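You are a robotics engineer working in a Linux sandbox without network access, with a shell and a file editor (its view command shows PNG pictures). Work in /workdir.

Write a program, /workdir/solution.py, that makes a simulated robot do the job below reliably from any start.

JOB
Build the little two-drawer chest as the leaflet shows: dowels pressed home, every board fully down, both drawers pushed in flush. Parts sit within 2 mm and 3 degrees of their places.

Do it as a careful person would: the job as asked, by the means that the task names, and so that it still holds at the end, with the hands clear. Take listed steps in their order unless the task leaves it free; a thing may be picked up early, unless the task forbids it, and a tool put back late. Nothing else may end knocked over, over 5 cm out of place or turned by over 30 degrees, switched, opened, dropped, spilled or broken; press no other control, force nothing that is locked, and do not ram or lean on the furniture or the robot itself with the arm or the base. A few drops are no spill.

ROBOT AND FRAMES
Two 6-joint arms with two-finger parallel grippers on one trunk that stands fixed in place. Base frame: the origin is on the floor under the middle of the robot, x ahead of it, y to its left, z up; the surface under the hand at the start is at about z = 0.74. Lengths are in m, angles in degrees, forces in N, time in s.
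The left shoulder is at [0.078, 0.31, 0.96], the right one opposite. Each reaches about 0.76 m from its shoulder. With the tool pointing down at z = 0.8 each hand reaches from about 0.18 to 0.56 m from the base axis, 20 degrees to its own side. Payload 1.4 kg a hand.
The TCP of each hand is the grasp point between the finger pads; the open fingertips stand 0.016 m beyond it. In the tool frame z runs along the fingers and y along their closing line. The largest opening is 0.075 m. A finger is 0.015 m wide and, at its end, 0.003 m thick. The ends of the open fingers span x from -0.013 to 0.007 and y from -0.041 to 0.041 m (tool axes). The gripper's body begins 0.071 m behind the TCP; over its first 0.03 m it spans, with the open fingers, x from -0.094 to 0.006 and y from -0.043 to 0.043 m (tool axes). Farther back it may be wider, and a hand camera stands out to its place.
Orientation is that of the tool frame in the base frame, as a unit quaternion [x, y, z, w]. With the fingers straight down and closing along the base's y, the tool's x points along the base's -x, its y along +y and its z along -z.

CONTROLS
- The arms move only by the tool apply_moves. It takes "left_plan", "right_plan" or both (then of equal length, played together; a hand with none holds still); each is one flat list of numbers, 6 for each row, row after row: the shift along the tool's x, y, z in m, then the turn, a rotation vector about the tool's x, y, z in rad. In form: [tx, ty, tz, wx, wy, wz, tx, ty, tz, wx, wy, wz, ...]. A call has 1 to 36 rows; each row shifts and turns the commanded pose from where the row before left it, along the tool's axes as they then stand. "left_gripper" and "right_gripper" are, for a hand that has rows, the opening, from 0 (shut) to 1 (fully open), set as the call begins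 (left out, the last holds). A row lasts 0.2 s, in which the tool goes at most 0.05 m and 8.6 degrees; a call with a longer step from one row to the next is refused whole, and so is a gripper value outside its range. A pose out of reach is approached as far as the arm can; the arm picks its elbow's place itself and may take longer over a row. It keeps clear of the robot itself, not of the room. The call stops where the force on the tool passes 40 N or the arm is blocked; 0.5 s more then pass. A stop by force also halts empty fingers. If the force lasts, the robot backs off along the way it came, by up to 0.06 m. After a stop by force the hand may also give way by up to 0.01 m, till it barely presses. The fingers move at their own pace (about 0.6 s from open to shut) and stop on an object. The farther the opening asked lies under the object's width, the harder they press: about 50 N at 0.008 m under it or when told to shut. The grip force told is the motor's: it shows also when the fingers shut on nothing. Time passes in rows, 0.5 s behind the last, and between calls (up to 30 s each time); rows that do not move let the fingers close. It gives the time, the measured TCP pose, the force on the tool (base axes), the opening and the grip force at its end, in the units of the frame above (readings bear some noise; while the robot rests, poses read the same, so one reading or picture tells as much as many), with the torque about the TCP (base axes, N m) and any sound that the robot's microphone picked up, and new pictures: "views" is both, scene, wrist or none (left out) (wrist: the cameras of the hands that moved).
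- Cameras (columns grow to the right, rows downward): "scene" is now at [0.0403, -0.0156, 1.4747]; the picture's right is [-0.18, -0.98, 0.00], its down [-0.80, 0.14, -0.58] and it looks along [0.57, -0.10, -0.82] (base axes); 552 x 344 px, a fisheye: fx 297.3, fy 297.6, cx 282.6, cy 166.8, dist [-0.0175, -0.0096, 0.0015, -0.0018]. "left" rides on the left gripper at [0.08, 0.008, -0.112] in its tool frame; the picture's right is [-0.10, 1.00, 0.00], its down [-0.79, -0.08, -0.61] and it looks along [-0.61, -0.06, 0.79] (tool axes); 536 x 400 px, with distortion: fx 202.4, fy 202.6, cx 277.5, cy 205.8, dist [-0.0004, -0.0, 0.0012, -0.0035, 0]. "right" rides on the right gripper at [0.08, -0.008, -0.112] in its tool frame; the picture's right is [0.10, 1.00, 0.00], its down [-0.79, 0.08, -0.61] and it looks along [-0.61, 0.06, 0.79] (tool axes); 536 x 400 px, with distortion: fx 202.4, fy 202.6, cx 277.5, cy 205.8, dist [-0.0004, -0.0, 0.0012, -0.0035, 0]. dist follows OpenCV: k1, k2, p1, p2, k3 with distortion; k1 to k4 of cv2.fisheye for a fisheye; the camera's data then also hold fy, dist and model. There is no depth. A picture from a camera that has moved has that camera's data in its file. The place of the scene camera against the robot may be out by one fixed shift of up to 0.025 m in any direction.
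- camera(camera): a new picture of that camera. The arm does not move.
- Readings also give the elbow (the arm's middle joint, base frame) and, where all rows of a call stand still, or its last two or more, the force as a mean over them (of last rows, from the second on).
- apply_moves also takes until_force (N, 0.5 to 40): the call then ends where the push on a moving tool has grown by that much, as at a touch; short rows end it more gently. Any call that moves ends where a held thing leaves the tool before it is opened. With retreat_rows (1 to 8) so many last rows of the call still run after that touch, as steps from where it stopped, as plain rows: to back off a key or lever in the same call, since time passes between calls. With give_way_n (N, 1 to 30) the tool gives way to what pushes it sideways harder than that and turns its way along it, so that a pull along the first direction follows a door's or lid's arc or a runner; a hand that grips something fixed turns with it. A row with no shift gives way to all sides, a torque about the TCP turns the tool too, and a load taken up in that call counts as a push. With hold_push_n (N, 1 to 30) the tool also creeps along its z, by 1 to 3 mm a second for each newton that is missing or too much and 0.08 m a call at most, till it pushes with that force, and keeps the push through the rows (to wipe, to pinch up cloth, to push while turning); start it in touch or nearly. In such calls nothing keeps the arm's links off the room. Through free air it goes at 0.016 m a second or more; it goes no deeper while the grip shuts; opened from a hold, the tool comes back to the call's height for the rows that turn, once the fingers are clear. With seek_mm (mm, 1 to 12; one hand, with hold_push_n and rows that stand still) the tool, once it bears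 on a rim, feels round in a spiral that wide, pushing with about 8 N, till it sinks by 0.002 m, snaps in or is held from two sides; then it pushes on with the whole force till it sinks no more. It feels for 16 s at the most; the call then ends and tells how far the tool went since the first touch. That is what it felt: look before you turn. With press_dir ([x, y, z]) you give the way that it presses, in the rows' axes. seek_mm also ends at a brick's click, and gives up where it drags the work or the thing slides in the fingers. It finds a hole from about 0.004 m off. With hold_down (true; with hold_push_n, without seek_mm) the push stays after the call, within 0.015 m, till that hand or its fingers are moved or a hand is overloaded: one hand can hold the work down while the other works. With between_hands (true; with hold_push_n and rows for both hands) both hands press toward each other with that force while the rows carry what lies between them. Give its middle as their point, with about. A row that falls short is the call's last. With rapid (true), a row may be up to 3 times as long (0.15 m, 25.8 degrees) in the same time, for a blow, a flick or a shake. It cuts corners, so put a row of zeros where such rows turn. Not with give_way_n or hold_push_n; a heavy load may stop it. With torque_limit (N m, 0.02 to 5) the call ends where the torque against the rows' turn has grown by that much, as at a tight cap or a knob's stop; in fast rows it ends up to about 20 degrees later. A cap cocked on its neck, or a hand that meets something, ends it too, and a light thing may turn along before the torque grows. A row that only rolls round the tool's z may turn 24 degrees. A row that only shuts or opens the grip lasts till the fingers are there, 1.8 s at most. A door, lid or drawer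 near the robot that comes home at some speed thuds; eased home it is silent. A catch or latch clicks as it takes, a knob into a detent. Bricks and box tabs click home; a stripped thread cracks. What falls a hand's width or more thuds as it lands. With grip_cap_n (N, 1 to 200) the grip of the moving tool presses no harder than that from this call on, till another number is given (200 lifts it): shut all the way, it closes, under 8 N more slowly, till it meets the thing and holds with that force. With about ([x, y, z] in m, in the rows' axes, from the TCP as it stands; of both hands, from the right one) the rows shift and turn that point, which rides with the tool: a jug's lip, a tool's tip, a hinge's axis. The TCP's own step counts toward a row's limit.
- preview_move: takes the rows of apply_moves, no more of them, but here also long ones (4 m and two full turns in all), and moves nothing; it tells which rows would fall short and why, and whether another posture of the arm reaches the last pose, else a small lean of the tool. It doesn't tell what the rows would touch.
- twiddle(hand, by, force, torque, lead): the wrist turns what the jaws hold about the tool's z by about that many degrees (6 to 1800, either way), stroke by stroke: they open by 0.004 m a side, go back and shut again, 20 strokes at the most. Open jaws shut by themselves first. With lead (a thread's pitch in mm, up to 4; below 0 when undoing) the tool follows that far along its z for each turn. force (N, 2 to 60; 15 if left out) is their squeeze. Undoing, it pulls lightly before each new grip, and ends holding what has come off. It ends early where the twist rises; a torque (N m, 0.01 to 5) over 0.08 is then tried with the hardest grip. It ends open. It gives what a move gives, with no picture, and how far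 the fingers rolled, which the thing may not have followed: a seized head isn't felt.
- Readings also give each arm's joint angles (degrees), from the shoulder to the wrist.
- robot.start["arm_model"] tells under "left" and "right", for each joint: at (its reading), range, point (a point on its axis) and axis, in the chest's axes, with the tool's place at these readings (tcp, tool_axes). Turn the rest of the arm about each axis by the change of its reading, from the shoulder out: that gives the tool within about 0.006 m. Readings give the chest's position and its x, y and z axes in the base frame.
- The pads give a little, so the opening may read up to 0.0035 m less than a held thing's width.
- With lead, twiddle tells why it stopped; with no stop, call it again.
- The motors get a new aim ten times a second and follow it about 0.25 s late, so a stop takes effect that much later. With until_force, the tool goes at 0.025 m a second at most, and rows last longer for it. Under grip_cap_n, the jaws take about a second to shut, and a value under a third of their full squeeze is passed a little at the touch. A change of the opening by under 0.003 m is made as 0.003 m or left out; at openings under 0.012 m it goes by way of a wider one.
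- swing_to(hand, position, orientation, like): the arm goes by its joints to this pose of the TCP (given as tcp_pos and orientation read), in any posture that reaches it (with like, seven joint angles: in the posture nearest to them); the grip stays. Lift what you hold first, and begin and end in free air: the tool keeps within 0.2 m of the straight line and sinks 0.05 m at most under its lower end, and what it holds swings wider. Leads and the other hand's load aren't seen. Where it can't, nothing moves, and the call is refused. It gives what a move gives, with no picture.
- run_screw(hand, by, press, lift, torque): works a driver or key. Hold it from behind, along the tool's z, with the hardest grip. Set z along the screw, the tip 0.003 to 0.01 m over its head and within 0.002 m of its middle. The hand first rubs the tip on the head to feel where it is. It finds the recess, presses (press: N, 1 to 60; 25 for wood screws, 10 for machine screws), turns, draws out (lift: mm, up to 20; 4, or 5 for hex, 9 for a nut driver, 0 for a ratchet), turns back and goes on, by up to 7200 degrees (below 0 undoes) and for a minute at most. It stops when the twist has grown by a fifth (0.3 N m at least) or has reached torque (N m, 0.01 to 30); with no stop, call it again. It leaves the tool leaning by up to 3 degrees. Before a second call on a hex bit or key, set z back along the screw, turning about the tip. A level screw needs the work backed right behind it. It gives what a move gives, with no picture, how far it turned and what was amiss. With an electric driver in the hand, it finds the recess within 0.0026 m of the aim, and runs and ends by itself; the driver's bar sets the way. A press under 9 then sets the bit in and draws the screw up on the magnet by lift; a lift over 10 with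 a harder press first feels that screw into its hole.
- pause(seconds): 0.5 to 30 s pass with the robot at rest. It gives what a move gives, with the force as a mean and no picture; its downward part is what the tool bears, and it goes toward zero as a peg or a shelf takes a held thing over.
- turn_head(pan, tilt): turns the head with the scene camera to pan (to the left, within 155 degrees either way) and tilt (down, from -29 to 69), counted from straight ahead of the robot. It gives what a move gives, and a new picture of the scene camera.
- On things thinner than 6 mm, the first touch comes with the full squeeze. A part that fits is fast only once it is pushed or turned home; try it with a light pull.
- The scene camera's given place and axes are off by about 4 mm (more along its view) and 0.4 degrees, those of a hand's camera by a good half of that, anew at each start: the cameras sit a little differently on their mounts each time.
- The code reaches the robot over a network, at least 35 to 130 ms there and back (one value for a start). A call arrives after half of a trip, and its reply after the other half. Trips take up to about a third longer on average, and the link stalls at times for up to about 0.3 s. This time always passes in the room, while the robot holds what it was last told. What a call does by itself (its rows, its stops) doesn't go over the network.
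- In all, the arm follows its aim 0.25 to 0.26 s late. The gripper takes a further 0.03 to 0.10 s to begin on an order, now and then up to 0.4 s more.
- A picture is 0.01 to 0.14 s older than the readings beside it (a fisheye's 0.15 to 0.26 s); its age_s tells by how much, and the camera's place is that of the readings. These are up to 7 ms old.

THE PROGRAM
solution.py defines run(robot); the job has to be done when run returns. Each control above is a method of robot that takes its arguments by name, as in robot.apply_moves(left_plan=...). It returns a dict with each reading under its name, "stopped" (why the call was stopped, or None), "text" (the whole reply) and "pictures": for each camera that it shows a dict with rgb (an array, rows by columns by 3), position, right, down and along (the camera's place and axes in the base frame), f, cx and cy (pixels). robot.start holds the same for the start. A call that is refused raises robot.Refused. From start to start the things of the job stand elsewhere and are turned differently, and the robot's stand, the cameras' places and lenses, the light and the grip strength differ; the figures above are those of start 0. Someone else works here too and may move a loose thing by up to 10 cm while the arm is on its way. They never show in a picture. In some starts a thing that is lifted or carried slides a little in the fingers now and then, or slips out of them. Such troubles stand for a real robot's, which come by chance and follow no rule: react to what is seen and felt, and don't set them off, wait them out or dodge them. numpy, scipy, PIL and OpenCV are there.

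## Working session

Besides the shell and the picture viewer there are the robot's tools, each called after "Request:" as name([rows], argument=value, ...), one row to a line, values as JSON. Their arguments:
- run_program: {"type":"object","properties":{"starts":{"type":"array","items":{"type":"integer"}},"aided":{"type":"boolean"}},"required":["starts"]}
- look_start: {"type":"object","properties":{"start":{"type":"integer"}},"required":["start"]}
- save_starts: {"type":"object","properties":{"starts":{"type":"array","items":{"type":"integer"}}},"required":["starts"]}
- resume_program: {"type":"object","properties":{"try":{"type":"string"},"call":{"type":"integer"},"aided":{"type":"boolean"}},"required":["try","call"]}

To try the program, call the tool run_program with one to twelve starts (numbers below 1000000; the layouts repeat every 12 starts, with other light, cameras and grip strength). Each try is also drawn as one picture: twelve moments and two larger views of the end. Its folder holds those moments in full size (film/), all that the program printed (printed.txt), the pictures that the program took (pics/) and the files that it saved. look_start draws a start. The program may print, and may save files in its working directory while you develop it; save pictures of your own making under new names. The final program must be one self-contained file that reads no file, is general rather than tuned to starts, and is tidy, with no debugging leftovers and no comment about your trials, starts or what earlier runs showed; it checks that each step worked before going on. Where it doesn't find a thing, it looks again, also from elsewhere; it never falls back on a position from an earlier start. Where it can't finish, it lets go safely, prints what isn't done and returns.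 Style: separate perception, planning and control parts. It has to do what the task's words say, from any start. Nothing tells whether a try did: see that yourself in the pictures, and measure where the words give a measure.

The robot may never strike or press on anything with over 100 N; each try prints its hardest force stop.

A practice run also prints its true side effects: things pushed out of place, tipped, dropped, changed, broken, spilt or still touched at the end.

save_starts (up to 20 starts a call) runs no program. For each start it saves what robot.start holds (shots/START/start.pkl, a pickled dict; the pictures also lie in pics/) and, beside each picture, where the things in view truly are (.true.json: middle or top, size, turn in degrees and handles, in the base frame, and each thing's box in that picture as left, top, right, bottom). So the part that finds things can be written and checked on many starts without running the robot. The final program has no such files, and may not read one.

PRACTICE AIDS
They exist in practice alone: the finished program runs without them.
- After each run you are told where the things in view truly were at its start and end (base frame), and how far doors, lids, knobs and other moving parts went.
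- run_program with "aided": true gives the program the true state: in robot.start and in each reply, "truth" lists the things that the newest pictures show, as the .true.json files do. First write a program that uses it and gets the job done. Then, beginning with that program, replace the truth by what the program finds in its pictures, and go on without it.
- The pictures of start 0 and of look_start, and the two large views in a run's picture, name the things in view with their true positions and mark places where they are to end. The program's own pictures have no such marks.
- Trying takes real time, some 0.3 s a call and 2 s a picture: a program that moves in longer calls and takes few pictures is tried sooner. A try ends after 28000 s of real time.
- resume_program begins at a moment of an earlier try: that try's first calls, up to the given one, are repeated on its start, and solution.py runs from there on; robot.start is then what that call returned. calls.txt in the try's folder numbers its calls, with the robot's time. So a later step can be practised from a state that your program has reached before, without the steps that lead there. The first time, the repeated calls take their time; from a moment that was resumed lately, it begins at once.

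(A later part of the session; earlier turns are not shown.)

```bash
cd /workdir; cat src/h_planner.py
```

```text
# ======================================================================================
# Planning: room to move, routes, grasps, meetings of the hands, and views
# ======================================================================================

class Space:
    """Tells how far a hand, with what it carries, stays from some obstacles."""

    PATCHES = [surface(lo, hi, min(0.005 + 0.2 * (TIP - hi[2]), 0.017)) for lo, hi, _ in make_hand('', 0, None).boxes]
    HAND = np.vstack(PATCHES)
    # How each of these points moves as the hand opens.
    OPENS = np.vstack([np.tile([0, np.sign(patch[:, 1].mean().round(6)) / 2, 0], (len(patch), 1)) for patch in PATCHES])

    def __init__(self, obstacles, load=None):
        self.solids = Solids(obstacles)
        self.points, self.opens = self.HAND, self.OPENS
        self.margin = 0.03 * (TIP - self.HAND[:, 2])
        if load:
            carried = apply(load.grip, load.shell())
            self.points, self.opens = np.vstack([self.points, carried]), np.vstack([self.opens, 0 * carried])
            self.margin = np.r_[self.margin, np.zeros(len(carried))]

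    def cloud(self, tools, opening):
        return apply(tools, self.points + np.asarray(opening)[..., None, None] * self.opens)

    def clearance(self, tools, opening, far=0.035):
        return (self.solids.distance(self.cloud(tools, opening), far) - self.margin).min(axis=-1)

    def leeway(self, tools, opening):
        """How far off sideways a hand may be when it comes down to these poses."""
        clouds = [self.cloud(raised(tools, up), opening) - self.margin[:, None] * UP for up in (0, 0.025)]
        return np.min([(self.solids.distance(cloud, 0.01, 8) - self.margin / 2).min(axis=-1) for cloud in clouds], axis=0)


def safety(leeway):
    """A score for the room to be off: 0 if ample, less if tight, falling fast once there is none."""
    return np.interp(leeway / MM, [-100, -2, 0, 1, 2, 3, 4], [-300, -16, -8, -4.5, -2, -0.6, 0])


def comfort(q):
    """A score for joint angles: 0 well inside their limits, less near them or at full stretch, minus infinity beyond."""
    room, stretch = joint_room(q), np.maximum(55 - q[..., 2] / DEG, 0)
    return np.where(room > 0, 3 * np.sqrt(np.clip(room / (12 * DEG), 0, 1)) - 3 - 0.03 * stretch, -np.inf)


class Choice:
    """A chosen way to hold something, or a stroke with its end; the tool's pose is in the frame of the grips it came from."""

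    def __init__(self, score=-np.inf, hand=None, tool=None, opening=0.0, width=0.0, end=None):
        self.score, self.hand, self.tool, self.opening, self.width, self.end = score, hand, tool, opening, width, end

    def __bool__(self):
        return bool(self.score > -14)


def best_of(choices):
    return max(choices, key=lambda choice: choice.score, default=Choice())


def other(hand):
    return HANDS[1 - HANDS.index(hand)]


def drawer_places(spacing, turns):
    """Poses at which a drawer rests safely on the board."""
    return [pose((x, y, 0), rot_z(turn)) @ pose((-0.055, 0, 0)) for turn in turns
            for x in np.arange(-0.15, 0.151, spacing) for y in np.arange(-0.324, 0.325, spacing)]


class Planner:
    def __init__(self, world, cal, arms, lenses):
        self.world, self.cal, self.arms, self.lenses = world, cal, arms, lenses
        self.random = np.random.default_rng(0)

    def tool(self, hand):
        return self.cal.tool(hand, self.arms[hand].q, self.arms[hand].sense)

    def hand(self, hand):
        return make_hand(hand, self.arms[hand].width, self.tool(hand))

    def trunk(self):
        return make_trunk(inverse(self.cal.board()))

    def things(self, ignore=()):
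        """The room, the robot's trunk, and all that stands on the table."""
        return [part for part in [self.world.room, self.trunk(), *self.world.parts()] if not part.hand and part not in ignore]

    def space(self, hand):
        """The room that a hand has now, with its load, among the things and the other hand."""
        beside = [part for part in (self.hand(other(hand)), self.world.load(other(hand))) if part]
        return Space(self.things() + beside, self.world.load(hand))

    def near(self, hand, tool):
        """Whether the other arm is near a pose of this hand, or near its way there."""
        way = np.linspace(self.tool(hand)[:3, 3], tool[:3, 3], 6)
        return (np.linalg.norm((way - self.tool(other(hand))[:3, 3])[:, :2], axis=1).min() < 0.3
                or self.apart(hand, np.linspace(self.arms[hand].q, self.cal.joints(hand, tool), 4)) < 0.06)

    def apart(self, hand, joints, beside=None):
        """The least room between the arms while one goes through some joint angles, and the other stays or does so too."""
        others = [skeleton(q, other(hand)) for q in ([self.arms[other(hand)].q] if beside is None else beside)]
        return min(elbow_room(one, another) for one in (skeleton(q, hand) for q in joints) for another in others)

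    def between(self, giver, giving, takings):
        """The room between the arms with one hand at a pose and the other at each of some."""
        return self.apart(giver, [self.cal.joints(giver, giving)], self.cal.joints(other(giver), np.array(takings)))

    def hides(self, hand, tools, part, ignore=()):
        """Whether other things hide a part from a hand's camera, a little above some poses."""
        eyes, point = (raised(tools, 0.03) @ inverse(self.cal.fingers[hand]))[..., :3, 3], part.pose[:3, 3] + 0.003 * UP
        return Solids(self.things([part, *ignore])).cast(point, eyes - point)[0] < 1

    def withdrawal(self, hand):
        """A pose a few centimetres off to which a hand gets clear of everything by the freest way."""
        tool = self.tool(hand)
        ways = unit([UP + back * -tool[:3, 2] + aside * tool[:3, 0] + 1e-3 for back in (0, 1, 4) for aside in (0, -1, 1, -3, 3)])
        tools = np.array([[shifted(tool, length * way) for way in ways] for length in (0.006, 0.018, 0.035)])
        clear = self.space(hand).clearance(tools, self.arms[hand].width, 0.02).sum(axis=0)
        return tools[-1, np.argmax(clear + 0.01 * ways[:, 2] + np.minimum(joint_room(self.cal.joints(hand, tools[-1])), 0))]

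    def ease(self, hand, tools, rise=0.03):
        """The comfort of the joints at some tool poses and above them."""
        return np.minimum(comfort(self.cal.joints(hand, tools)), comfort(self.cal.joints(hand, raised(tools, rise))) + 1)

    def above(self, hand, tool, height):
        """The pose straight over another, as near to a height as the joints allow."""
        tools = np.array([raised(tool, up) for up in np.linspace(height, 0.03, 10)])
        room = joint_room(self.cal.joints(hand, tools))
        return tools[np.argmax(room >= min(DEG, room.max()))]

    def lifted(self, hand, q, height):
        """Joint angles that put the tool higher, drawn in and tilted as far as that takes."""
        tool = self.cal.tool(hand, q)
        outward = self.cal.board()[:3, :3].T @ [np.cos(q[0]), np.sin(q[0]), 0]
        options = [pose(tool[:3, 3] + height * ([0, 0, 1] - inward * outward),
                        rot_about(tilt * DEG * np.cross(outward, [0, 0, 1])) @ tool[:3, :3])
                   for tilt in (0, 8, 16, 26, 38) for inward in (0, 0.4, 1)]
        joints = self.cal.joints(hand, np.array(options))
        return joints[np.argmax(joint_room(joints) > min(0, joint_room(q)))]

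    def route(self, hand, goal, opening):
        """Joint angles along a free way to the goal, and the clearance at each."""
        start, space = self.arms[hand].q, self.space(hand)
        ends = space.clearance(self.cal.tool(hand, np.array([start, goal])), opening).min() - 0.001
        apart = min(self.apart(hand, [start, goal]) - 0.002, 0)
        ups = [[[self.lifted(hand, q, h) for h in (0.025, 0.05, 0.09, 0.13)[:n]] for n in range(5)] for q in (start, goal)]
        ways = [[start, *a, *b[::-1], goal] for a in ups[0] for b in ups[1]]
        for _ in range(30):
            a, b = (up[self.random.integers(1, 5)] for up in ups)
            via = (a[-1] + b[-1]) / 2 + self.random.normal([0, -10, -5, 0, 0, 0], [12, 12, 15, 20, 15, 20]) * DEG
            ways.append([start, *a, np.clip(via, JOINT_LOW, JOINT_HIGH), *b[::-1], goal])
        levers = np.array([0.4, 0.4, 0.35, 0.25, 0.18, 0.12])
        lengths = [np.linalg.norm(np.diff(way, axis=0) * levers, axis=1) for way in ways]
        best, lowest = None, np.inf
        for i in np.argsort([length.sum() for length in lengths]):
            if lengths[i].sum() < lowest and np.all(np.isfinite(ways[i])):
                path = np.vstack([start] + [np.linspace(a, b, int(length / 0.015) + 2)[1:]
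                                            for a, b, length in zip(ways[i], ways[i][1:], lengths[i])])
                clear = space.clearance(self.cal.tool(hand, path), opening)
                cost = lengths[i].sum() * (1 + 25 * np.mean(np.square(np.maximum(1 - clear / 0.025, 0))))
                cost += 1000 * max(min(ends, 0.004) - clear.min(), 0) + 60 * max(min(ends, 0.015) - clear.min(), 0)
                if clear.min() > min(ends, 0.001) and cost < lowest and self.apart(hand, path[::2]) > apart:
                    best, lowest = (path, clear), cost
        if best is None:
            raise Trouble(f'the {hand} hand finds no free way')
        return best

    def choose(self, hand, grips, places, ignore=()):
        """The best of the grips for a part that is to be taken or left at each of some places."""
        tools = np.array(places)[:, None] @ grips.tools
        scores = grips.merits + self.ease(hand, tools).sum(axis=0)
        space, best = Space(self.things(ignore)), Choice()
        order = np.argsort(-scores)
        for batch in np.array_split(order, len(order) // 12 + 1):
            if len(batch) and scores[batch[0]] > max(best.score, -14):
                rated = scores[batch] + safety(space.leeway(tools[:, batch], grips.opening).min(axis=0))
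                best = best_of([best, Choice(rated.max(), hand, grips.tools[batch[rated.argmax()]], grips.opening, grips.width)])
        return best

    def leeway(self, choice, ignore=()):
        return Space(self.things(ignore)).leeway(choice.tool, choice.opening)

    def either(self, grips, places, ignore=()):
        return best_of([self.choose(hand, grips, places, ignore) for hand in HANDS])

    def vacant(self, part, places):
        """Those of some places where a part would stand free."""
        around, shell = Solids(self.things([part])), part.shell()
        return (place for place in places if around.distance(apply(raised(place, 0.003), shell), 0.01, 4).min() > 0.008)

    def asides(self, part, point):
        """Places, the nearest first, where a drawer or the loose top is out of a point's way, and grips to take it there."""
        if part is self.world.top:
            grips = TOP_GRIPS
            places = [pose((x, y, 0.025)) for x in (-0.13, -0.115, -0.1, -0.085) for y in np.arange(-0.05, 0.051, 0.01)]
        else:
            grips, places = DRAWER_GRIPS, drawer_places(0.012, heading(part.pose) + np.array([0, -20, 20, -45, 45]) * DEG)
        steps = np.array([step_between(part.pose, place) for place in places]) * [1, 1, 0, 0, 0, 0.06]
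        gaps = Solids([part]).distance(apply(part.pose @ inverse(np.array(places)), point), 0.07)
        tried, lengths = [part.pose], np.linalg.norm(steps, axis=1)
        for place in self.vacant(part, [places[i] for i in np.argsort(lengths - 3 * gaps) if lengths[i] < 0.2]):
            if len(tried) <= 12 and min(np.linalg.norm((place - known)[:2, 3]) for known in tried) > 0.019:
                tried.append(place)
                choice = self.either(grips, [part.pose, place], [part])
                if choice.score > -5:
                    yield place, choice

    def landing_level(self, part):
        """The level on which a part comes to rest if it falls from where it is."""
        around, upright = Solids(self.things([part])), pose([*part.pose[:2, 3], 0], rot_z(heading(part.pose)))
        levels = np.arange(part.pose[2, 3], TABLE * MM, -MM)
        gaps = around.distance(apply(upright, part.shell()) + levels[:, None, None] * UP, 0.01).min(axis=1)
        return levels[np.argmax(gaps < 0)] if np.any(gaps < 0) else TABLE * MM

    def handle(self, hand, moved):
        """The best hold on the work board for a hand that is to go along with it."""
        trunk, choices = Space([self.trunk()]), []
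        for grips in map(copy.copy, HANDLES[hand]):
            ends = moved @ grips.tools
            grips.merits = grips.merits / 3 + self.ease(hand, ends) + safety(trunk.clearance(ends, grips.opening))
            choices.append(self.choose(hand, grips, [np.eye(4)]))
        return best_of(choices)

    def relay(self, giver, part, grips, goals):
        """Two grips, back to back, for a long wall: one to take it up, one for the other hand to take it through its goals."""
        along, pairs = grips.tools[:, 0, 3], [(Choice(), Choice())]
        outward = grips.tools[:, 0, 0] * along > 0
        for least in (0.04, 0.06, 0.08, 0.095):
            first = self.choose(giver, grips.only(outward & (along < -least)), [part.pose], [part])
            if first:
                apart = Space([make_hand(giver, grips.opening, first.tool)]).clearance(grips.tools, grips.opening) > 0.015
                wrists = np.linalg.norm(apply(raised(grips.tools, 0.05), HAND_LINE) - apply(first.tool, -TOOL), axis=-1)
                apart &= wrists.min(axis=1) > ARM_GAP + 0.007
                pairs.append((first, self.choose(other(giver), grips.only(outward & (along > 0) & apart), goals, [part])))
        return max(pairs, key=lambda pair: pair[0].score / 3 + pair[1].score)

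    def rendezvous(self, part, choice):
        """Where a held part is best offered to the other hand, upright."""
        draws = self.random.uniform([-0.15, -0.25, 0.04, -np.pi], [0.15, 0.25, 0.16, np.pi], (4000, 4))
        places = np.array([pose(draw[:3], rot_z(draw[3])) for draw in draws])
        giving, taking = places @ inverse(part.grip), places @ choice.tool
        rooms = [joint_room(self.cal.joints(hand, tools))
                 for hand, tools in ((part.hand, giving), (choice.hand, taking), (choice.hand, raised(taking, 0.05)))]
        giver, taker = Space(self.things(), part), Space(self.things())
        free = [i for i in np.argsort(-np.min(rooms, axis=0))[:300] if min(room[i] for room in rooms) > 0
                and min(giver.clearance(giving[i], 0.01), taker.clearance(taking[i], 0.02)) > 0.02]
        if not free:
            raise Trouble(f'the hands find no place to pass the {part.name}')
        gaps = [self.between(part.hand, giving[i], [taking[i], raised(taking[i], 0.05)]) for i in free]
        return places[free[np.argmax(np.minimum(gaps, 0.005).round(3))]]

    def transfer(self, part, last_grips, goals, grips, stages):
        """The grip that takes a part through its goals or, if none does well, to a stage where it is taken anew."""
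        direct = self.either(last_grips, [part.pose, *goals], [part])
        if direct.score > -2.5 or not stages:
            return direct, None

        def rough(ways, places):
            tools = np.array(places)[:, None] @ ways.tools
            return max((ways.merits + self.ease(hand, tools).sum(axis=0)).max() for hand in HANDS)

        def promise(stage):
            return rough(grips, [part.pose, stage]) + rough(last_grips, [stage, *goals])

        best = direct.score, direct, None
        for stage in sorted(self.vacant(part, stages), key=promise, reverse=True)[:6]:
            first = self.either(grips, [part.pose, stage], [part])
            score = first.score / 3 + self.either(last_grips, [stage, *goals], [part]).score - 1.5
            best = max(best, (score, first, stage), key=lambda option: option[0])
        return best[1:]

    def search(self, hand, dowel, make, low, high, ignore=()):
        """The best of a family of grips or strokes for a dowel, by a random search that narrows round the good ones."""
        space = Space(self.things([dowel, *ignore]))
        settings, kept = self.random.uniform(low, high, (500, len(low))), []
        for width in (0.1, 0.06, 0.04, 0.02, 0):
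            tools, openings, tolerances, merits = (np.array(column) for column in zip(*map(make, settings)))
            scores = merits + self.ease(hand, tools).min(axis=1) - 2 * self.hides(hand, tools[:, 0], dowel, ignore)
            hopeful = np.argsort(-scores - safety(tolerances))[:70 if kept else 160]
            hopeful = hopeful[np.isfinite(scores[hopeful])]
            if len(hopeful):
                leeways = np.minimum(space.leeway(tools[hopeful], openings[hopeful, None]).min(axis=1), tolerances[hopeful])
                kept += zip(scores[hopeful] + safety(leeways), settings[hopeful], tools[hopeful], openings[hopeful])
            kept = sorted(kept, key=lambda entry: -entry[0])[:round(4 + 80 * width)]
            if not kept:
                return Choice()
            parents = np.array([entry[1] for entry in kept])[self.random.integers(len(kept), size=100)]
            reach = width * np.minimum(np.subtract(high, low), 2)
            settings = np.clip(parents + self.random.normal(size=parents.shape) * reach, low, high)
        score, _, tools, opening = kept[0]
        return Choice(score, hand, tools[0], opening, end=tools[-1])

    def squeeze(self, hand, dowel, ignore=()):
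        """The best way for a hand to take a lying dowel at all."""
        low, high = [-3.5, -28 * DEG, -10 * DEG, -0.008, -0.003, 0.004], [3.5, 50 * DEG, 10 * DEG, 0.008, 0.003, 0.011]
        return self.search(hand, dowel, lambda settings: squeeze_grip(dowel, settings), low, high, ignore)

    def nudge(self, hand, dowel):
        """The best stroke to rake a lying dowel nearer, if it is far off, or else to push it clear of other things."""
        middle, beside = dowel.pose[:3, 3], Solids(self.things([dowel])[1:])
        outward = {arm: (middle - apply(inverse(self.cal.board()), SHOULDER[arm]))[:2] for arm in HANDS}

        def rake(settings):
            swing, tilt, side = settings
            tools = rake_stroke(dowel, np.arctan2(*outward[hand][::-1]) + swing, tilt, np.copysign(1, side))
            return tools, 0.0, 0.004, -abs(swing) / (15 * DEG) - abs(tilt / DEG - 54) / 6

        def push(settings):
            azimuth, tilt, side, aside = settings
            tools = nudge_stroke(dowel, azimuth, tilt, np.sign(side) * 75 * DEG + side * 25 * DEG, aside)
            # Room that is gained only after more such strokes counts for less.
            strokes = np.arange(0, 7.1, 0.5)
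            rooms = beside.distance(middle + 0.004 * UP + np.outer(NUDGE * strokes, unit((tools[1] - tools[0])[:3, 3])), 0.03, 20)
            gains = (rooms - rooms[0]) / NUDGE
            open_ = np.minimum.accumulate(gains) > -0.08
            weights = np.interp(strokes, [0, 1, 1.5, 7], [0, 1, 0.5, 0.25])
            gain = np.max(gains * weights, where=open_, initial=0) if open_[2] else -1
            merit = np.interp(gain, [-1, 0.1, 0.3, 1], [-30, -12, -6, 0]) - 8 * abs(tools[0, 2, 0]) - abs(aside) / 0.003
            return tools, 0.0, 0.004, merit

        if min(map(np.linalg.norm, outward.values())) > 0.64:
            return self.search(hand, dowel, rake, [-25 * DEG, 40 * DEG, -1], [25 * DEG, 59 * DEG, 1])
        return self.search(hand, dowel, push, [-3.5, 0, -1, -0.0025], [3.5, 54 * DEG, 1, 0.0025])

    def laying(self, dowel, picker):
        """The tool pose for laying a held dowel down, and its place then: on the loose top, or else anywhere in the open."""
        on_top = apply(self.world.top.pose, [(x, y, 0.015) for x in (-0.03, -0.01, 0.01) for y in np.arange(-0.09, 0.1, 0.03)])
        points, open_ = resting_places(self.things(), (-0.12, 0.15, -0.32, 0.33), 0.03)
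        anywhere = points[open_ & (Solids(self.things()).distance(points + 0.02 * UP) > 0.024)] - 0.0045 * UP
        for spots in (on_top[on_top[:, 0] > RAILS[0] * MM], anywhere):
            tool, place = self.laying_at(dowel, picker, spots)
            if tool is not None:
                return tool, place
        raise Trouble('there is no room to lay the dowel down')

    def laying_at(self, dowel, picker, spots):
        """The best way to lay a held dowel at one of some spots so that a hand can take it by one end."""
        ends = np.vstack([apply(dowel.grip, dowel.rounds[0][0]), TIP_CORNERS])
        turns = [tool_axes(azimuth * DEG, tilt * DEG) for azimuth in range(0, 360, 15) for tilt in range(-24, 57, 8)]
        tools = np.reshape([pose(spot - np.r_[R[:2] @ dowel.grip[:3, 3], (ends @ R[2]).min()], R)
                            for R in turns for spot in spots], (-1, 4, 4))
        held = tools @ dowel.grip
        scores = self.ease(dowel.hand, tools) - 8 * np.abs(held[:, 2, 2]) + tools[:, 2, 2] ** 2 - 1
        for loose in self.world.loose_dowels():
            scores -= 6 * (np.linalg.norm((held - loose.pose)[:, :3, 3], axis=1) < 0.04)
        space, best = Space(self.things()), (-14, None, None)
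        for i in np.argsort(-scores)[:400]:
            if scores[i] > best[0]:
                R = rot_z(np.arctan2(held[i, 1, 2], held[i, 0, 2])) @ rot_y(np.pi / 2)
                place = pose([*held[i, :2, 3], spots[i % len(spots), 2] + 0.004], R)
                picks = free_end_grips(place)
                # The dowel may come to rest a little off its place.
                leeways = space.leeway(picks.tools, picks.opening) - 0.005
                score = scores[i] + np.max(picks.merits + self.ease(picker, picks.tools) + safety(leeways))
                score += safety(space.leeway(raised(tools[i], 0.005), self.arms[dowel.hand].width + 0.01) - 0.003)
                best = max(best, (score, tools[i], place), key=lambda option: option[0])
        return best[1:]

    def meeting(self, dowel, leans, overlap):
        """Poses of giver and taker for passing a held dowel, and the taker's lean; the overlap shrinks if it must."""
        giver, taker = dowel.hand, other(dowel.hand)
        hands, space = Space([make_hand(giver, 0.016, np.eye(4))]), Space(self.things())
        for overlap in np.arange(overlap, 0.008, -0.001):
            offsets = np.vstack([spun(dowel.grip @ FLIP) @ inverse(axial_grip(lean, overlap)) for lean in leans])
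            gaps = (hands.solids.distance(hands.cloud(offsets, 0.018)) - 5 * hands.margin).min(axis=1)
            if np.sum(gaps > 0.0015) >= 4:
                break
        side = 1 if giver == 'left' else -1
        low, high = np.array([[0.32, -0.15, 0.86, -110, -10, -110], [0.5, 0.15, 1.06, 10, 100, 110]])
        draws = self.random.uniform(low, high, (3000, 6))
        for width in (0.08, 0.03, 0):
            tools = inverse(self.cal.board()) @ np.array([
                pose(d[:3], tool_axes(side * d[3] * DEG, d[4] * DEG, d[5] * DEG)) for d in draws])[:, None]
            takers = tools @ offsets
            scores = np.where(gaps > 0, 400 * np.minimum(gaps, 0.003), -np.inf) - 8 * tools[..., 2, 3]
            scores += comfort(self.cal.joints(taker, shifted(takers, 0.05 * (tools @ dowel.grip)[..., :3, 2])))
            for hand, T in ((giver, tools), (taker, takers)):
                q, camera = self.cal.joints(hand, T), T @ inverse(self.cal.fingers[hand])
                scores += comfort(q) - np.nan_to_num(np.abs(q[..., 4]) + 0.3 * np.abs(q[..., 5]))
                scores += np.minimum(-camera[..., 2, 2], 0.4)
                scores += 60 * np.minimum(np.minimum(camera[..., 2, 3], apply(T, -TOOL)[..., 2] - 0.03) - 0.13, 0)
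            parents = draws[np.argsort(-scores.max(axis=1))[:30]]
            draws = np.clip(np.repeat(parents, 25, axis=0) + self.random.normal(size=(750, 6)) * width * (high - low), low, high)
        for flat in np.argsort(-scores, axis=None)[:2000:5]:
            i, j = np.unravel_index(flat, scores.shape)
            if (np.isfinite(scores[i, j]) and self.between(giver, tools[i, 0], [takers[i, j]]) > 0.005
                    and space.clearance(np.array([tools[i, 0], takers[i, j]]), 0.02, 0.06).min() > 0.025):
                return tools[i, 0], takers[i, j], leans[j * len(leans) // len(offsets)]
        return None

    def viewpoints(self, hand, points, weights, obstacles):
        """Free tool poses whose camera frames some weighted points, and the points' worth from there; the best come first."""
        count, base = 700, self.cal.board()
        aims = points[self.random.choice(len(points), count, p=weights / weights.sum())]
        draws = self.random.uniform([-70, -10, -100, 0.12], [70, 55, 100, 0.27], (count, 4))
        seat = inverse(self.cal.fingers[hand])
        tools = []
        for aim, (swing, tilt, roll, distance) in zip(aims, draws):
            outward = aim - apply(inverse(base), SHOULDER[hand])
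            R = tool_axes(np.arctan2(outward[1], outward[0]) + swing * DEG, tilt * DEG, roll * DEG)
            ray = unit([*self.random.uniform([-0.8, -0.6], [0.8, 0.6]), 1])
            tools.append(pose(aim - R @ apply(seat, distance * ray), R))
        tools = np.array(tools)
        joints = self.cal.joints(hand, tools)
        tools, joints = (values[joint_room(joints) > 3 * DEG] for values in (tools, joints))
        local = apply(inverse(tools @ seat), points)
        framed = np.all(np.abs(local[..., :2]) < [1.15, 0.85] * local[..., 2:], axis=-1)
        worth = framed * weights * np.minimum(1, 0.18 / np.maximum(np.linalg.norm(local, axis=-1), 0.01)) ** 2
        worth *= np.exp(-0.15 * np.linalg.norm(joints - self.arms[hand].q, axis=1))[:, None]
        space = Space(obstacles, self.world.load(hand))
        for i in np.argsort(-worth.sum(axis=1)):
            if space.clearance(tools[i], self.arms[hand].width) > 0.02:
                yield tools[i], worth[i]

    def view(self, hand, points, weights, floor, taken=()):
        """The tool pose over a floor whose camera shows most of some weighted points, and how much that is.

        It differs from those of the pictures that have been taken.
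        """
        best = None, 0
        options = (option for option in self.viewpoints(hand, points, weights, self.things()) if option[0][2, 3] > floor)
        for tool, worth in itertools.islice(options, 40):
            if worth.sum() <= best[1]:
                break
            eye = (tool @ inverse(self.cal.fingers[hand]))[:3, 3]
            solids = Solids(self.things()[1:] + [make_hand(hand, self.arms[hand].width, tool)])
            gain = worth[solids.cast(eye, points - eye)[0] > 0.98].sum()
            gain *= min([1] + [np.linalg.norm(picture.pose[:3, 3] - eye) / 0.16 for picture in taken])
            if gain > best[1]:
                best = tool, gain
        return best

    def vantage(self, hand, part, way=()):
        """The tool pose whose camera best tells how a part stands to the chest, and the doubt that is left.

        It keeps clear of the hand that holds the part, on their way through some places.
        """
        tools = [place @ inverse(part.grip) for place in (part.pose, *way)] if part.hand else []
        tools += [raised(tool, 0.045) for tool in tools[-1:]]
        busy = [make_hand(part.hand, 0.03, tool) for tool in tools]
        joints = [q for q in (self.cal.joints(part.hand, tool) for tool in tools) if np.all(np.isfinite(q))]
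        own, chest = (apply(thing.pose, thing.shell(0.04)) for thing in (part, self.world.chest))
        points = np.vstack([own, chest[np.argsort(Solids([part]).distance(chest, 0.2))[:len(own)]]])
        lens, best = copy.copy(self.lenses[hand]), (None, np.inf)
        obstacles = self.things() + busy + [part.at(place) for place in (part.pose, *way)]
        options = self.viewpoints(hand, points, np.ones(len(points)), obstacles)
        options = (tool for tool, _ in options if not joints or self.apart(hand, [self.cal.joints(hand, tool)], joints) > 0.03)
        for tool in itertools.islice(options, 50):
            lens.pose = tool @ inverse(self.cal.fingers[hand])
            blockers = self.things([part, self.world.chest]) + busy[:1] + [make_hand(hand, self.arms[hand].width, tool)]
            best = min(best, (tool, foresee(lens, part, self.world.chest, blockers)), key=lambda option: option[1])
        return best
```

```bash
cd /workdir; cat src/i_control.py src/j_survey.py
```

```text
# ======================================================================================
# Control: moving the soft arms, gripping, pressing and looking
# ======================================================================================

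def rows_along(hand, joints):
    tools = [forward(q, hand) for q in joints]
    return np.array([step_between(a, b) for a, b in zip(tools, tools[1:])])


def paced(paths, steps):
    """Joint angles, row by row, along the hands' paths: with given row lengths, starting and ending gently."""
    moves = np.array([rows_along(hand, path) for hand, path in paths.items()])
    sizes = np.maximum(np.linalg.norm(moves[..., :3], axis=2), np.linalg.norm(moves[..., 3:], axis=2) / 3.2).max(axis=0)
    run = np.r_[0, np.cumsum(sizes / steps + 1e-9)]
    for count in itertools.count(1):
        speeds = np.minimum(1, np.minimum(np.arange(1, count + 1) / 2, np.arange(count, 0, -1) / 3))
        if speeds.sum() >= run[-1]:
            break
    marks = np.r_[0, np.cumsum(speeds), speeds.sum()] * run[-1] / speeds.sum()
    return {hand: np.array([np.interp(marks, run, column) for column in path.T]).T for hand, path in paths.items()}


def parked(hand):
    """Joint angles that keep a hand out of the way and out of the scene camera's view."""
    side = 1 if hand == 'left' else -1
    return backward(pose([0.28, side * 0.53, 0.97], tool_axes(side * 20 * DEG, 15 * DEG)), hand)


class Rig:
    """Works the robot, and keeps the world and the calibration in step with it."""

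    def __init__(self, robot, world):
        self.robot, self.world = robot, world
        self.arms = {hand: Arm(hand, robot.start) for hand in HANDS}
        lenses = {hand: Picture(robot.start['pictures'][hand], hand) for hand in HANDS}
        self.cal = Calibration({hand: inverse(forward(arm.q, hand)) @ lenses[hand].given for hand, arm in self.arms.items()})
        self.plan = Planner(world, self.cal, self.arms, lenses)
        self.tool = self.plan.tool
        self.onlooker, self.snaps = None, 0

    def call(self, name, **arguments):
        try:
            reply = getattr(self.robot, name)(**arguments)
        except self.robot.Refused as refusal:
            raise Trouble(f'{name} was refused: {refusal}')
        for hand, arm in self.arms.items():
            if hand + '_tcp_pos' in reply:
                moved = arm.read(reply)
                if moved > 0.15 * DEG:
                    self.cal.travelled(hand, moved)
        if reply.get('stopped'):
            self.forget_command(*HANDS)
        self.snaps += 'snap' in str(reply.get('heard'))
        self.carry()
        return reply

    def carry(self):
        for part in self.world.parts():
            if part.hand:
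                part.pose = self.tool(part.hand) @ part.grip

    def send(self, joints, opening=None, **options):
        """One call of rows through the joint angles of one or both hands; raises Trouble if they do not all run."""
        for hand, path in joints.items():
            options[hand + '_plan'] = rows_along(hand, path).ravel().tolist()
            if opening is not None:
                options[hand + '_gripper'] = float(np.clip(opening / FULL_OPENING, 0, 1))
            self.arms[hand].command = path[-1]
        try:
            reply = self.call('apply_moves', **options)
            fault = reply['stopped'] or next((key for key in reply if 'hand out of reach' in key), None)
            if fault:
                raise Trouble(fault)
        except Trouble:
            self.forget_command(*HANDS)
            raise
        return reply

    def hold_still(self, *hands, rows=1, **options):
        return self.send({hand: [self.arms[hand].command] * (rows + 1) for hand in hands}, **options)

    def forget_command(self, *hands):
        for arm in map(self.arms.get, hands):
            arm.command, arm.command_known, arm.sag = arm.q, False, np.zeros(6)

    def follow(self, paths, steps, opening=None):
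        joints = paced({hand: np.vstack([self.arms[hand].command, path]) for hand, path in paths.items()}, steps)
        for first in range(0, min(map(len, joints.values())) - 1, 36):
            self.send({hand: path[first:first + 37] for hand, path in joints.items()}, opening)

    def regain_command(self, hand):
        """Puts the command where the arm is, after a call that has left it unknown."""
        arm = self.arms[hand]
        if not arm.command_known:
            tool, arm.command = forward(arm.q, hand), arm.q
            with contextlib.suppress(Trouble):
                self.call('swing_to', hand=hand, position=tool[:3, 3].tolist(),
                          orientation=Rotation.from_matrix(tool[:3, :3]).as_quat().tolist())
            arm.command_known = True

    def move(self, hand, goal, opening=None, wary=False):
        """Takes a hand to some joint angles by a free way, and tells if it got there; if wary, it stops before a tight spot."""
        arm, load = self.arms[hand], self.world.load(hand)
        if not np.all(np.isfinite(goal)):
            raise Trouble(f'the {hand} hand does not reach')
        self.onlooker = None if hand == self.onlooker else self.onlooker
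        self.regain_command(hand)
        opening = None if load else opening
        path, clear = self.plan.route(hand, goal, max(arm.width, opening or 0))
        stop = np.flatnonzero(clear[:np.flatnonzero(clear < 0.011).max(initial=0)] > 0.015).max(initial=0)
        short = wary and stop > 6
        if short:
            path, clear = path[:stop + 1], clear[:stop + 1]
        steps = np.clip(1.2 * np.minimum(clear[1:], clear[:-1]), 0.008, 0.03 if load else 0.04)
        fade = np.clip(np.linspace(4, -4, len(path)), 0, 1)[:, None]
        last = np.clip((path[-1] - path[max(-4, -len(path))]) / STICKING, -1, 1)
        path = path + fade * (arm.command - arm.q) + fade[::-1] * 0.8 * STICKING * last
        arm.sag = np.zeros(6)
        self.follow({hand: path[1:]}, steps, opening)
        if np.abs(arm.command - arm.q).max() > 2.2 * DEG:
            self.forget_command(hand)
        return not short

    def travel(self, hand, tool, opening=None):
        """Takes a hand to a pose, with a look before any tight spot."""
        if not self.move(hand, self.cal.joints(hand, tool), opening, wary=True):
            before = self.plan.space(hand).clearance(tool, self.arms[hand].width)
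            self.look(hand)
            if self.plan.space(hand).clearance(tool, self.arms[hand].width) < min(before - 0.002, 0):
                raise Trouble(f'something is in the way of the {hand} hand')
            self.move(hand, self.cal.joints(hand, tool), opening)

    def go(self, hand, tool, opening=None):
        """Takes a hand to a pose, with the other one out of its way."""
        if self.plan.near(hand, tool):
            self.park(other(hand))
        self.travel(hand, tool, opening)

    def park(self, *hands):
        for hand in hands:
            if np.abs(self.arms[hand].q - parked(hand)).max() > 5 * DEG:
                self.move(hand, parked(hand))

    def course(self, hand, goal, force=(0, 0, 0), point=TIP_MIDDLE):
        """Commands that move a hand straight to a pose, leading each joint by its friction and by a force to be added."""
        self.regain_command(hand)
        arm = self.arms[hand]
        start, shares = self.tool(hand) @ pose(point), np.linspace(0, 1, 9)
        tools = np.array([blend(start, goal @ pose(point), share) for share in shares]) @ pose(-point)
        path = self.cal.joints(hand, tools, arm.sense)
        way = path[-1] - path[0]
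        path += self.cal.joints(hand, goal, np.where(np.abs(way) > 0.15 * DEG, np.sign(way), arm.sense)) - path[-1]
        if joint_room(path).min() < min(joint_room(arm.q), 0) - 6 * DEG:
            raise Trouble(f'the {hand} hand does not reach')
        moving = np.abs(way) > np.array([0.03, 0.03, 0.04, 0.06, 0.08, 0.25]) * DEG
        lead = arm.command - arm.q
        taut = (lead - arm.sag) * np.sign(way) > 0.5 * STICKING
        lead = np.where(moving & ~taut, arm.sag + STICKING * np.sign(way), lead)
        extra = jacobian(path[-1], hand, point)[:3].T @ self.cal.board()[:3, :3] @ force / STIFFNESS
        path = path[1:] + lead + shares[1:, None] * extra
        path[-1] = np.where(moving, path[-1], arm.command + extra)
        return path

    def glide(self, hand, goal, step=0.008, **options):
        self.follow({hand: self.course(hand, goal, **options)}, step)

    def is_at(self, hand, goal, point, within, way, turn):
        """Whether a point of a hand is where the goal puts it; along a given way it may be further off."""
        error = apply(self.tool(hand), point) - apply(goal, point)
        askew = np.linalg.norm(step_between(self.tool(hand), goal)[3:])
        return np.linalg.norm(error - 0.6 * (error @ way) * way) < within and askew < turn

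    def settle(self, hand, goal, point=TIP_MIDDLE, within=0.0008, tries=4, way=UP, turn=DEG):
        """Corrects a hand until it is at its goal, or has had so many tries."""
        for _ in range(tries):
            if self.is_at(hand, goal, point, within, way, turn):
                break
            self.glide(hand, goal, point=point)

    def relax(self, *hands):
        """Takes back the commands to where the arms are, so that they no longer push."""
        for hand in hands:
            self.regain_command(hand)
        self.follow({hand: [self.arms[hand].q] for hand in hands}, 0.015)
        for hand in hands:
            self.arms[hand].sag = np.zeros(6)

    def rise(self, hand, height, step=0.01):
        """Lifts a hand straight up, or as nearly so as the arm can."""
        self.glide(hand, self.cal.tool(hand, self.plan.lifted(hand, self.arms[hand].q, height)), step)

    def press(self, hand, force):
        """Presses straight down for some seconds."""
        rows = {hand + '_plan': [0.0] * 6 * 20}
        try:
            self.call('apply_moves', hold_push_n=force, press_dir=(-self.tool(hand)[2, :3]).tolist(), **rows)
        finally:
            self.forget_command(hand)
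            self.world.chest.stir(1)

    def set_fingers(self, hand, opening):
        self.hold_still(hand, opening=opening)
        return self.arms[hand].width

    def release(self, hand, opening):
        load = self.world.load(hand)
        if load:
            load.hand = load.errand = None
        self.set_fingers(hand, opening)
        self.world.chest.stir(0.5)

    def look(self, *hands):
        """Takes pictures, also with an onlooker's camera, and refines all by them; tells the pictures and the parts seen."""
        hands += (self.onlooker,) * (self.onlooker not in (None, *hands))
        reply = self.hold_still(*hands, views='wrist')
        pictures = [Picture(reply['pictures'][hand], hand) for hand in hands]
        for picture in pictures:
            arm = self.arms[picture.hand]
            picture.pose, picture.cov, _ = self.cal.expect(arm.hand, arm.q, arm.sense)
        blockers = [self.world.room] + [self.plan.hand(hand) for hand in HANDS]
        tools = {hand: self.tool(hand) for hand in HANDS}
        parts = self.world.parts()
        seen = observe(pictures, parts, blockers)
        for picture in pictures:
            picture.blockers, picture.solids = blockers, Solids(parts + blockers[1:])
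            tools[picture.hand] = picture.pose @ self.cal.fingers[picture.hand]
            if picture.sound:
                self.cal.learn(picture.hand, self.arms[picture.hand].q, self.arms[picture.hand].sense, picture)
        for part in seen:
            if part.hand:
                part.grip = inverse(tools[part.hand]) @ part.pose
        self.carry()
        return pictures, seen


# ======================================================================================
# The job: finding the board and the loose parts
# ======================================================================================

BOARD_LEVEL = 0.749
DRAWER_AREA = (-0.185, 0.3, -0.37, 0.37)
DOWEL_AREA = (-0.2, 0.42, -0.42, 0.42)
# Tool places (x, y toward the hand's side, z) and attitudes (swing, tilt, roll) for the first pictures.
FIRST_VIEWS = [(-0.03, 0.1, 0.2, 0, 15, 0), (0, 0.06, 0.17, 0, 25, 50), (-0.02, 0.12, 0.16, 0, 20, -50),
               (-0.05, 0.08, 0.15, 30, 25, 0), (-0.03, 0.12, 0.16, -25, 25, 0)]


class Survey:
    """Finds out where the board, the hands and the loose parts are."""

    def __init__(self, rig):
        self.rig, self.world, self.cal, self.plan = rig, rig.world, rig.cal, rig.plan

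    def begin(self):
        self.rig.follow({hand: np.linspace(self.rig.arms[hand].q, parked(hand), 8)[1:] for hand in HANDS}, 0.04)
        self.overview()
        for hand in HANDS:
            self.calibrate(hand)

    def scene(self):
        """A scene picture that is fitted to the board, and the board's pose as this camera has it."""
        for pan, tilt in ((6, 55), (0, 50), (18, 58), (-10, 60)):
            picture = Picture(self.rig.call('turn_head', pan=pan, tilt=tilt)['pictures']['scene'])
            rough = find_board(picture, BOARD_LEVEL)
            if rough is not None:
                picture.pose, picture.cov = inverse(rough) @ picture.given, spread(15, 15, 15, 0.8, 0.8, 0.8)
                known = [part for part in self.world.parts() if not part.lost and not part.hand]
                picture.blockers = [self.world.room]
                refine([picture], known, [], picture.blockers)
                if picture.sound:
                    board = picture.given @ inverse(picture.pose)
                    return picture, pose([*board[:2, 3], BOARD_LEVEL], rot_z(heading(board)))
        raise Trouble('the work board is not in sight')

    def overview(self):
        """Places the board and the drawers by the scene camera."""
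        picture, board = self.scene()
        self.cal.set_board(board, 15 * MM, 1.2 * DEG)
        self.add_drawers(picture)

    def relocate(self):
        """Finds the parts that are no longer where they were: from near by, or else over the whole board."""
        self.rig.park(*HANDS)
        for part in self.world.lost():
            if part not in self.world.drawers:
                self.look_for(part)
        self.rig.park(*HANDS)
        picture = self.scene()[0]
        self.world.drawers = [drawer for drawer in self.world.drawers if drawer not in self.world.lost()]
        self.add_drawers(picture)
        for part in self.world.lost():
            if not self.recognise(picture, part, 0.5):
                raise Trouble(f'the {part.name} is nowhere to be seen')

    def look_for(self, part):
        """Looks from well above at the place that a lost part was taken from, and at the one where it was last."""
        for place in (part.taken_from, part.pose):
            part.pose, points = place, apply(place, part.shell(0.03))
            part.doubt(4 * RESTING)
            picture = self.look_at(points, np.ones(len(points)), floor=0.14)
            if not part.lost or picture and picture.sound and self.recognise(picture, part, 0.65):
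                return

    def recognise(self, picture, part, share):
        """Tries a lost part in a picture at all places to which it may have gone or leant, and tells if it was found."""
        places = [shifted(part.pose, (x, y, 0)) for x, y in itertools.product(np.arange(-0.1, 0.11, 0.025), repeat=2)]
        places += [part.pose @ pose((x, 0, 0), rot_x(lean * DEG)) for x in (0, -0.015, 0.015) for lean in (-10, 10, -22, 22)]
        place = track_down(picture, part, self.world.besides(part), places, spread(10, 10, 3, 2, 2, 8), share)
        if place is not None:
            part.pose, part.lost = place, False
            part.doubt(spread(3, 3, 3, 1, 1, 2))
        return place is not None

    def shift_board(self, board, shift, turn):
        self.world.room.pose = inverse(board) @ self.cal.board() @ self.world.room.pose
        self.cal.set_board(board, shift, turn)
        self.rig.carry()

    def add_drawers(self, picture):
        masks = []
        for _ in range(4):
            picture.solids, picture.free = Solids(self.world.parts() + masks), None
            place = spot_drawer(picture, DRAWER_AREA) if len(self.world.drawers) < 2 else None
            if place is None:
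                break
            drawer = make_drawer(place)
            drawer.doubt(spread(5, 5, 2, 1.5, 1.5, 4))
            (self.world.drawers if confirm(picture, drawer, self.world.parts()) else masks).append(drawer)
            drawer.rest(0)
            drawer.stir(2)

    def calibrate(self, hand):
        side = 1 if hand == 'left' else -1
        sound, offsets = 0, []
        for x, y, z, swing, tilt, roll in FIRST_VIEWS:
            place = np.array([x, side * y, z])
            outward = unit((place - apply(inverse(self.cal.board()), SHOULDER[hand])) * [1, 1, 0])
            R = tool_axes(np.arctan2(outward[1], outward[0]) - side * swing * DEG, tilt * DEG, roll * DEG)
            tools = np.array([pose(place - back * outward, R) for back in np.arange(0, 0.25, 0.01)])
            reachable = joint_room(self.cal.joints(hand, tools)) > 3 * DEG
            if reachable.any():
                self.rig.travel(hand, tools[reachable.argmax()], FULL_OPENING)
                picture = self.rig.look(hand)[0][0]
                sound += picture.sound
                offsets.append(spot_fingers(picture, self.rig.arms[hand].width, self.cal.fingers[hand]))
        self.rig.park(hand)
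        offsets = [offset for offset in offsets if offset is not None]
        if sound < 3 or not offsets:
            raise Trouble(f'the {hand} camera does not make out the board and the fingers')
        self.cal.fingers[hand] = self.cal.fingers[hand] @ step_pose(np.median(offsets, axis=0))

    def look_at(self, points, weights, floor=0.0, taken=()):
        """Takes the picture that shows most of some weighted points, with the fingers over a floor; None if no hand can."""
        views = {hand: self.plan.view(hand, points, weights, floor, taken) for hand in HANDS}
        hand = max(HANDS, key=lambda hand: views[hand][1])
        if views[hand][0] is None:
            return None
        self.rig.go(hand, views[hand][0])
        return self.rig.look(hand)[0][0]

    def watch(self, part, way):
        """Posts the free hand where its camera shows the chest and a held part on its way there."""
        hand = other(part.hand)
        tool = self.plan.vantage(hand, part, way)[0]
        if tool is not None:
            self.rig.travel(hand, tool)
            self.rig.onlooker = hand
        self.rig.look(part.hand)

    def inspect(self, part):
        """Measures how a part stands on the chest, and tells if it was seen."""
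        views = {hand: self.plan.vantage(hand, part) for hand in HANDS}
        hand = min(HANDS, key=lambda hand: views[hand][1])
        if views[hand][0] is None:
            raise Trouble(f'no hand can look at the {part.name}')
        self.rig.go(hand, views[hand][0])
        part.stir(0.5)
        return part in self.rig.look(hand)[1]

    def under_top(self):
        """What a dowel can lie on if it has rolled under the loose top, and the area there."""
        top = self.world.top
        return self.plan.things([top]), np.repeat(top.pose[:2, 3], 2) + [-0.085, 0.085, -0.155, 0.155]

    def update_dowels(self, picture, area=DOWEL_AREA):
        """Strikes out the loose dowels that a picture does not show where it should, and enters the new ones."""
        if not picture.sound:
            return
        counts = picture.counts
        for dowel in self.world.loose_dowels():
            looked, found = counts.get(dowel, (0, 0))
            buried = Solids(self.world.besides(dowel)).distance(dowel.pose[None, :3, 3]).min() < 0.001
            if buried or looked >= 10 and found < 0.45 * looked:
                self.world.dowels.remove(dowel)
        picture.solids, picture.free = Solids(self.world.parts() + picture.blockers[1:]), None
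        for place in spot_dowels(picture, self.plan.things(), area) + spot_dowels(picture, *self.under_top()):
            dowel = make_dowel(place)
            dowel.doubt(spread(1, 1, 3, 3, 3, 1) if stands(dowel) else spread(2, 2, 0.4, 2, 2, 8))
            if confirm(picture, dowel, self.world.parts()) and stands_out(picture, dowel):
                axis, eye = apply(dowel.pose, [[0, 0, z] for z in (-0.008, 0, 0.008)]), picture.pose[:3, 3]
                twice = self.world.dowels and np.isfinite(Solids(self.world.dowels).cast(eye, axis - eye)[0]).any()
                # Next to a drawer, wood counts as a dowel only if the drawer itself has been made out.
                walled = any(Solids([drawer]).distance(axis).min() < (0.002 if looked < 1.7 * found else 0.02)
                             for drawer, (looked, found) in counts.items() if drawer in self.world.drawers)
                before = axis + np.linspace(0, 0.03, 7)[:, None, None] * unit(eye - axis)
                fitted = Solids([self.world.chest.pegs()]).distance(before).min() < 0.005
                if not (twice or walled or fitted) and Solids(self.world.parts()).distance(axis).max() > 0.002:
                    self.world.dowels.append(dowel)

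    def look_round(self, hand, place):
        """Looks for dowels round a place, from where a hand is, and tells if any has come or gone."""
        known = list(self.world.dowels)
        self.update_dowels(self.rig.look(hand)[0][0], np.repeat(place[:2, 3], 2) + [-0.07, 0.07, -0.07, 0.07])
        return self.world.dowels != known

    def still_there(self, dowel):
        """Takes another look at a loose dowel, and strikes it out unless it shows."""
        points = apply(dowel.pose, dowel.shell()) + 0.002 * UP
        picture = self.look_at(points, np.ones(len(points)))
        if picture is not None and not stands_out(picture, dowel):
            self.world.dowels.remove(dowel)
        return dowel in self.world.dowels

    def find_dowels(self, wanted, near=None, views=12):
        """Looks round, first near the holder or a given point, until so many loose dowels are known."""
        layers = resting_places(self.plan.things(), DOWEL_AREA, 0.008), resting_places(*self.under_top(), 0.02)
        points = np.vstack([points[open_] for points, open_ in layers])
        middle = np.c_[np.clip(points[:, 0], -0.12, 0.3), np.full(len(points), HOLDER_Y * MM)] if near is None else near[:2]
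        weights = np.exp(-np.linalg.norm(points[:, :2] - middle, axis=1) / 0.05) * np.where(points[:, 2] > 0.03, 0.1, 1)
        for _ in range(views):
            if len(self.world.loose_dowels()) >= wanted:
                break
            some = self.plan.random.choice(len(points), 700, p=weights / weights.sum())
            picture = self.look_at(points[some], np.ones(len(some)))
            weights[some] *= 0.1 if picture is None else 0.7
            if picture is not None:
                weights *= 1.02 - np.minimum(1, 1.5 * sight(picture, points)[1])
                self.update_dowels(picture)
```

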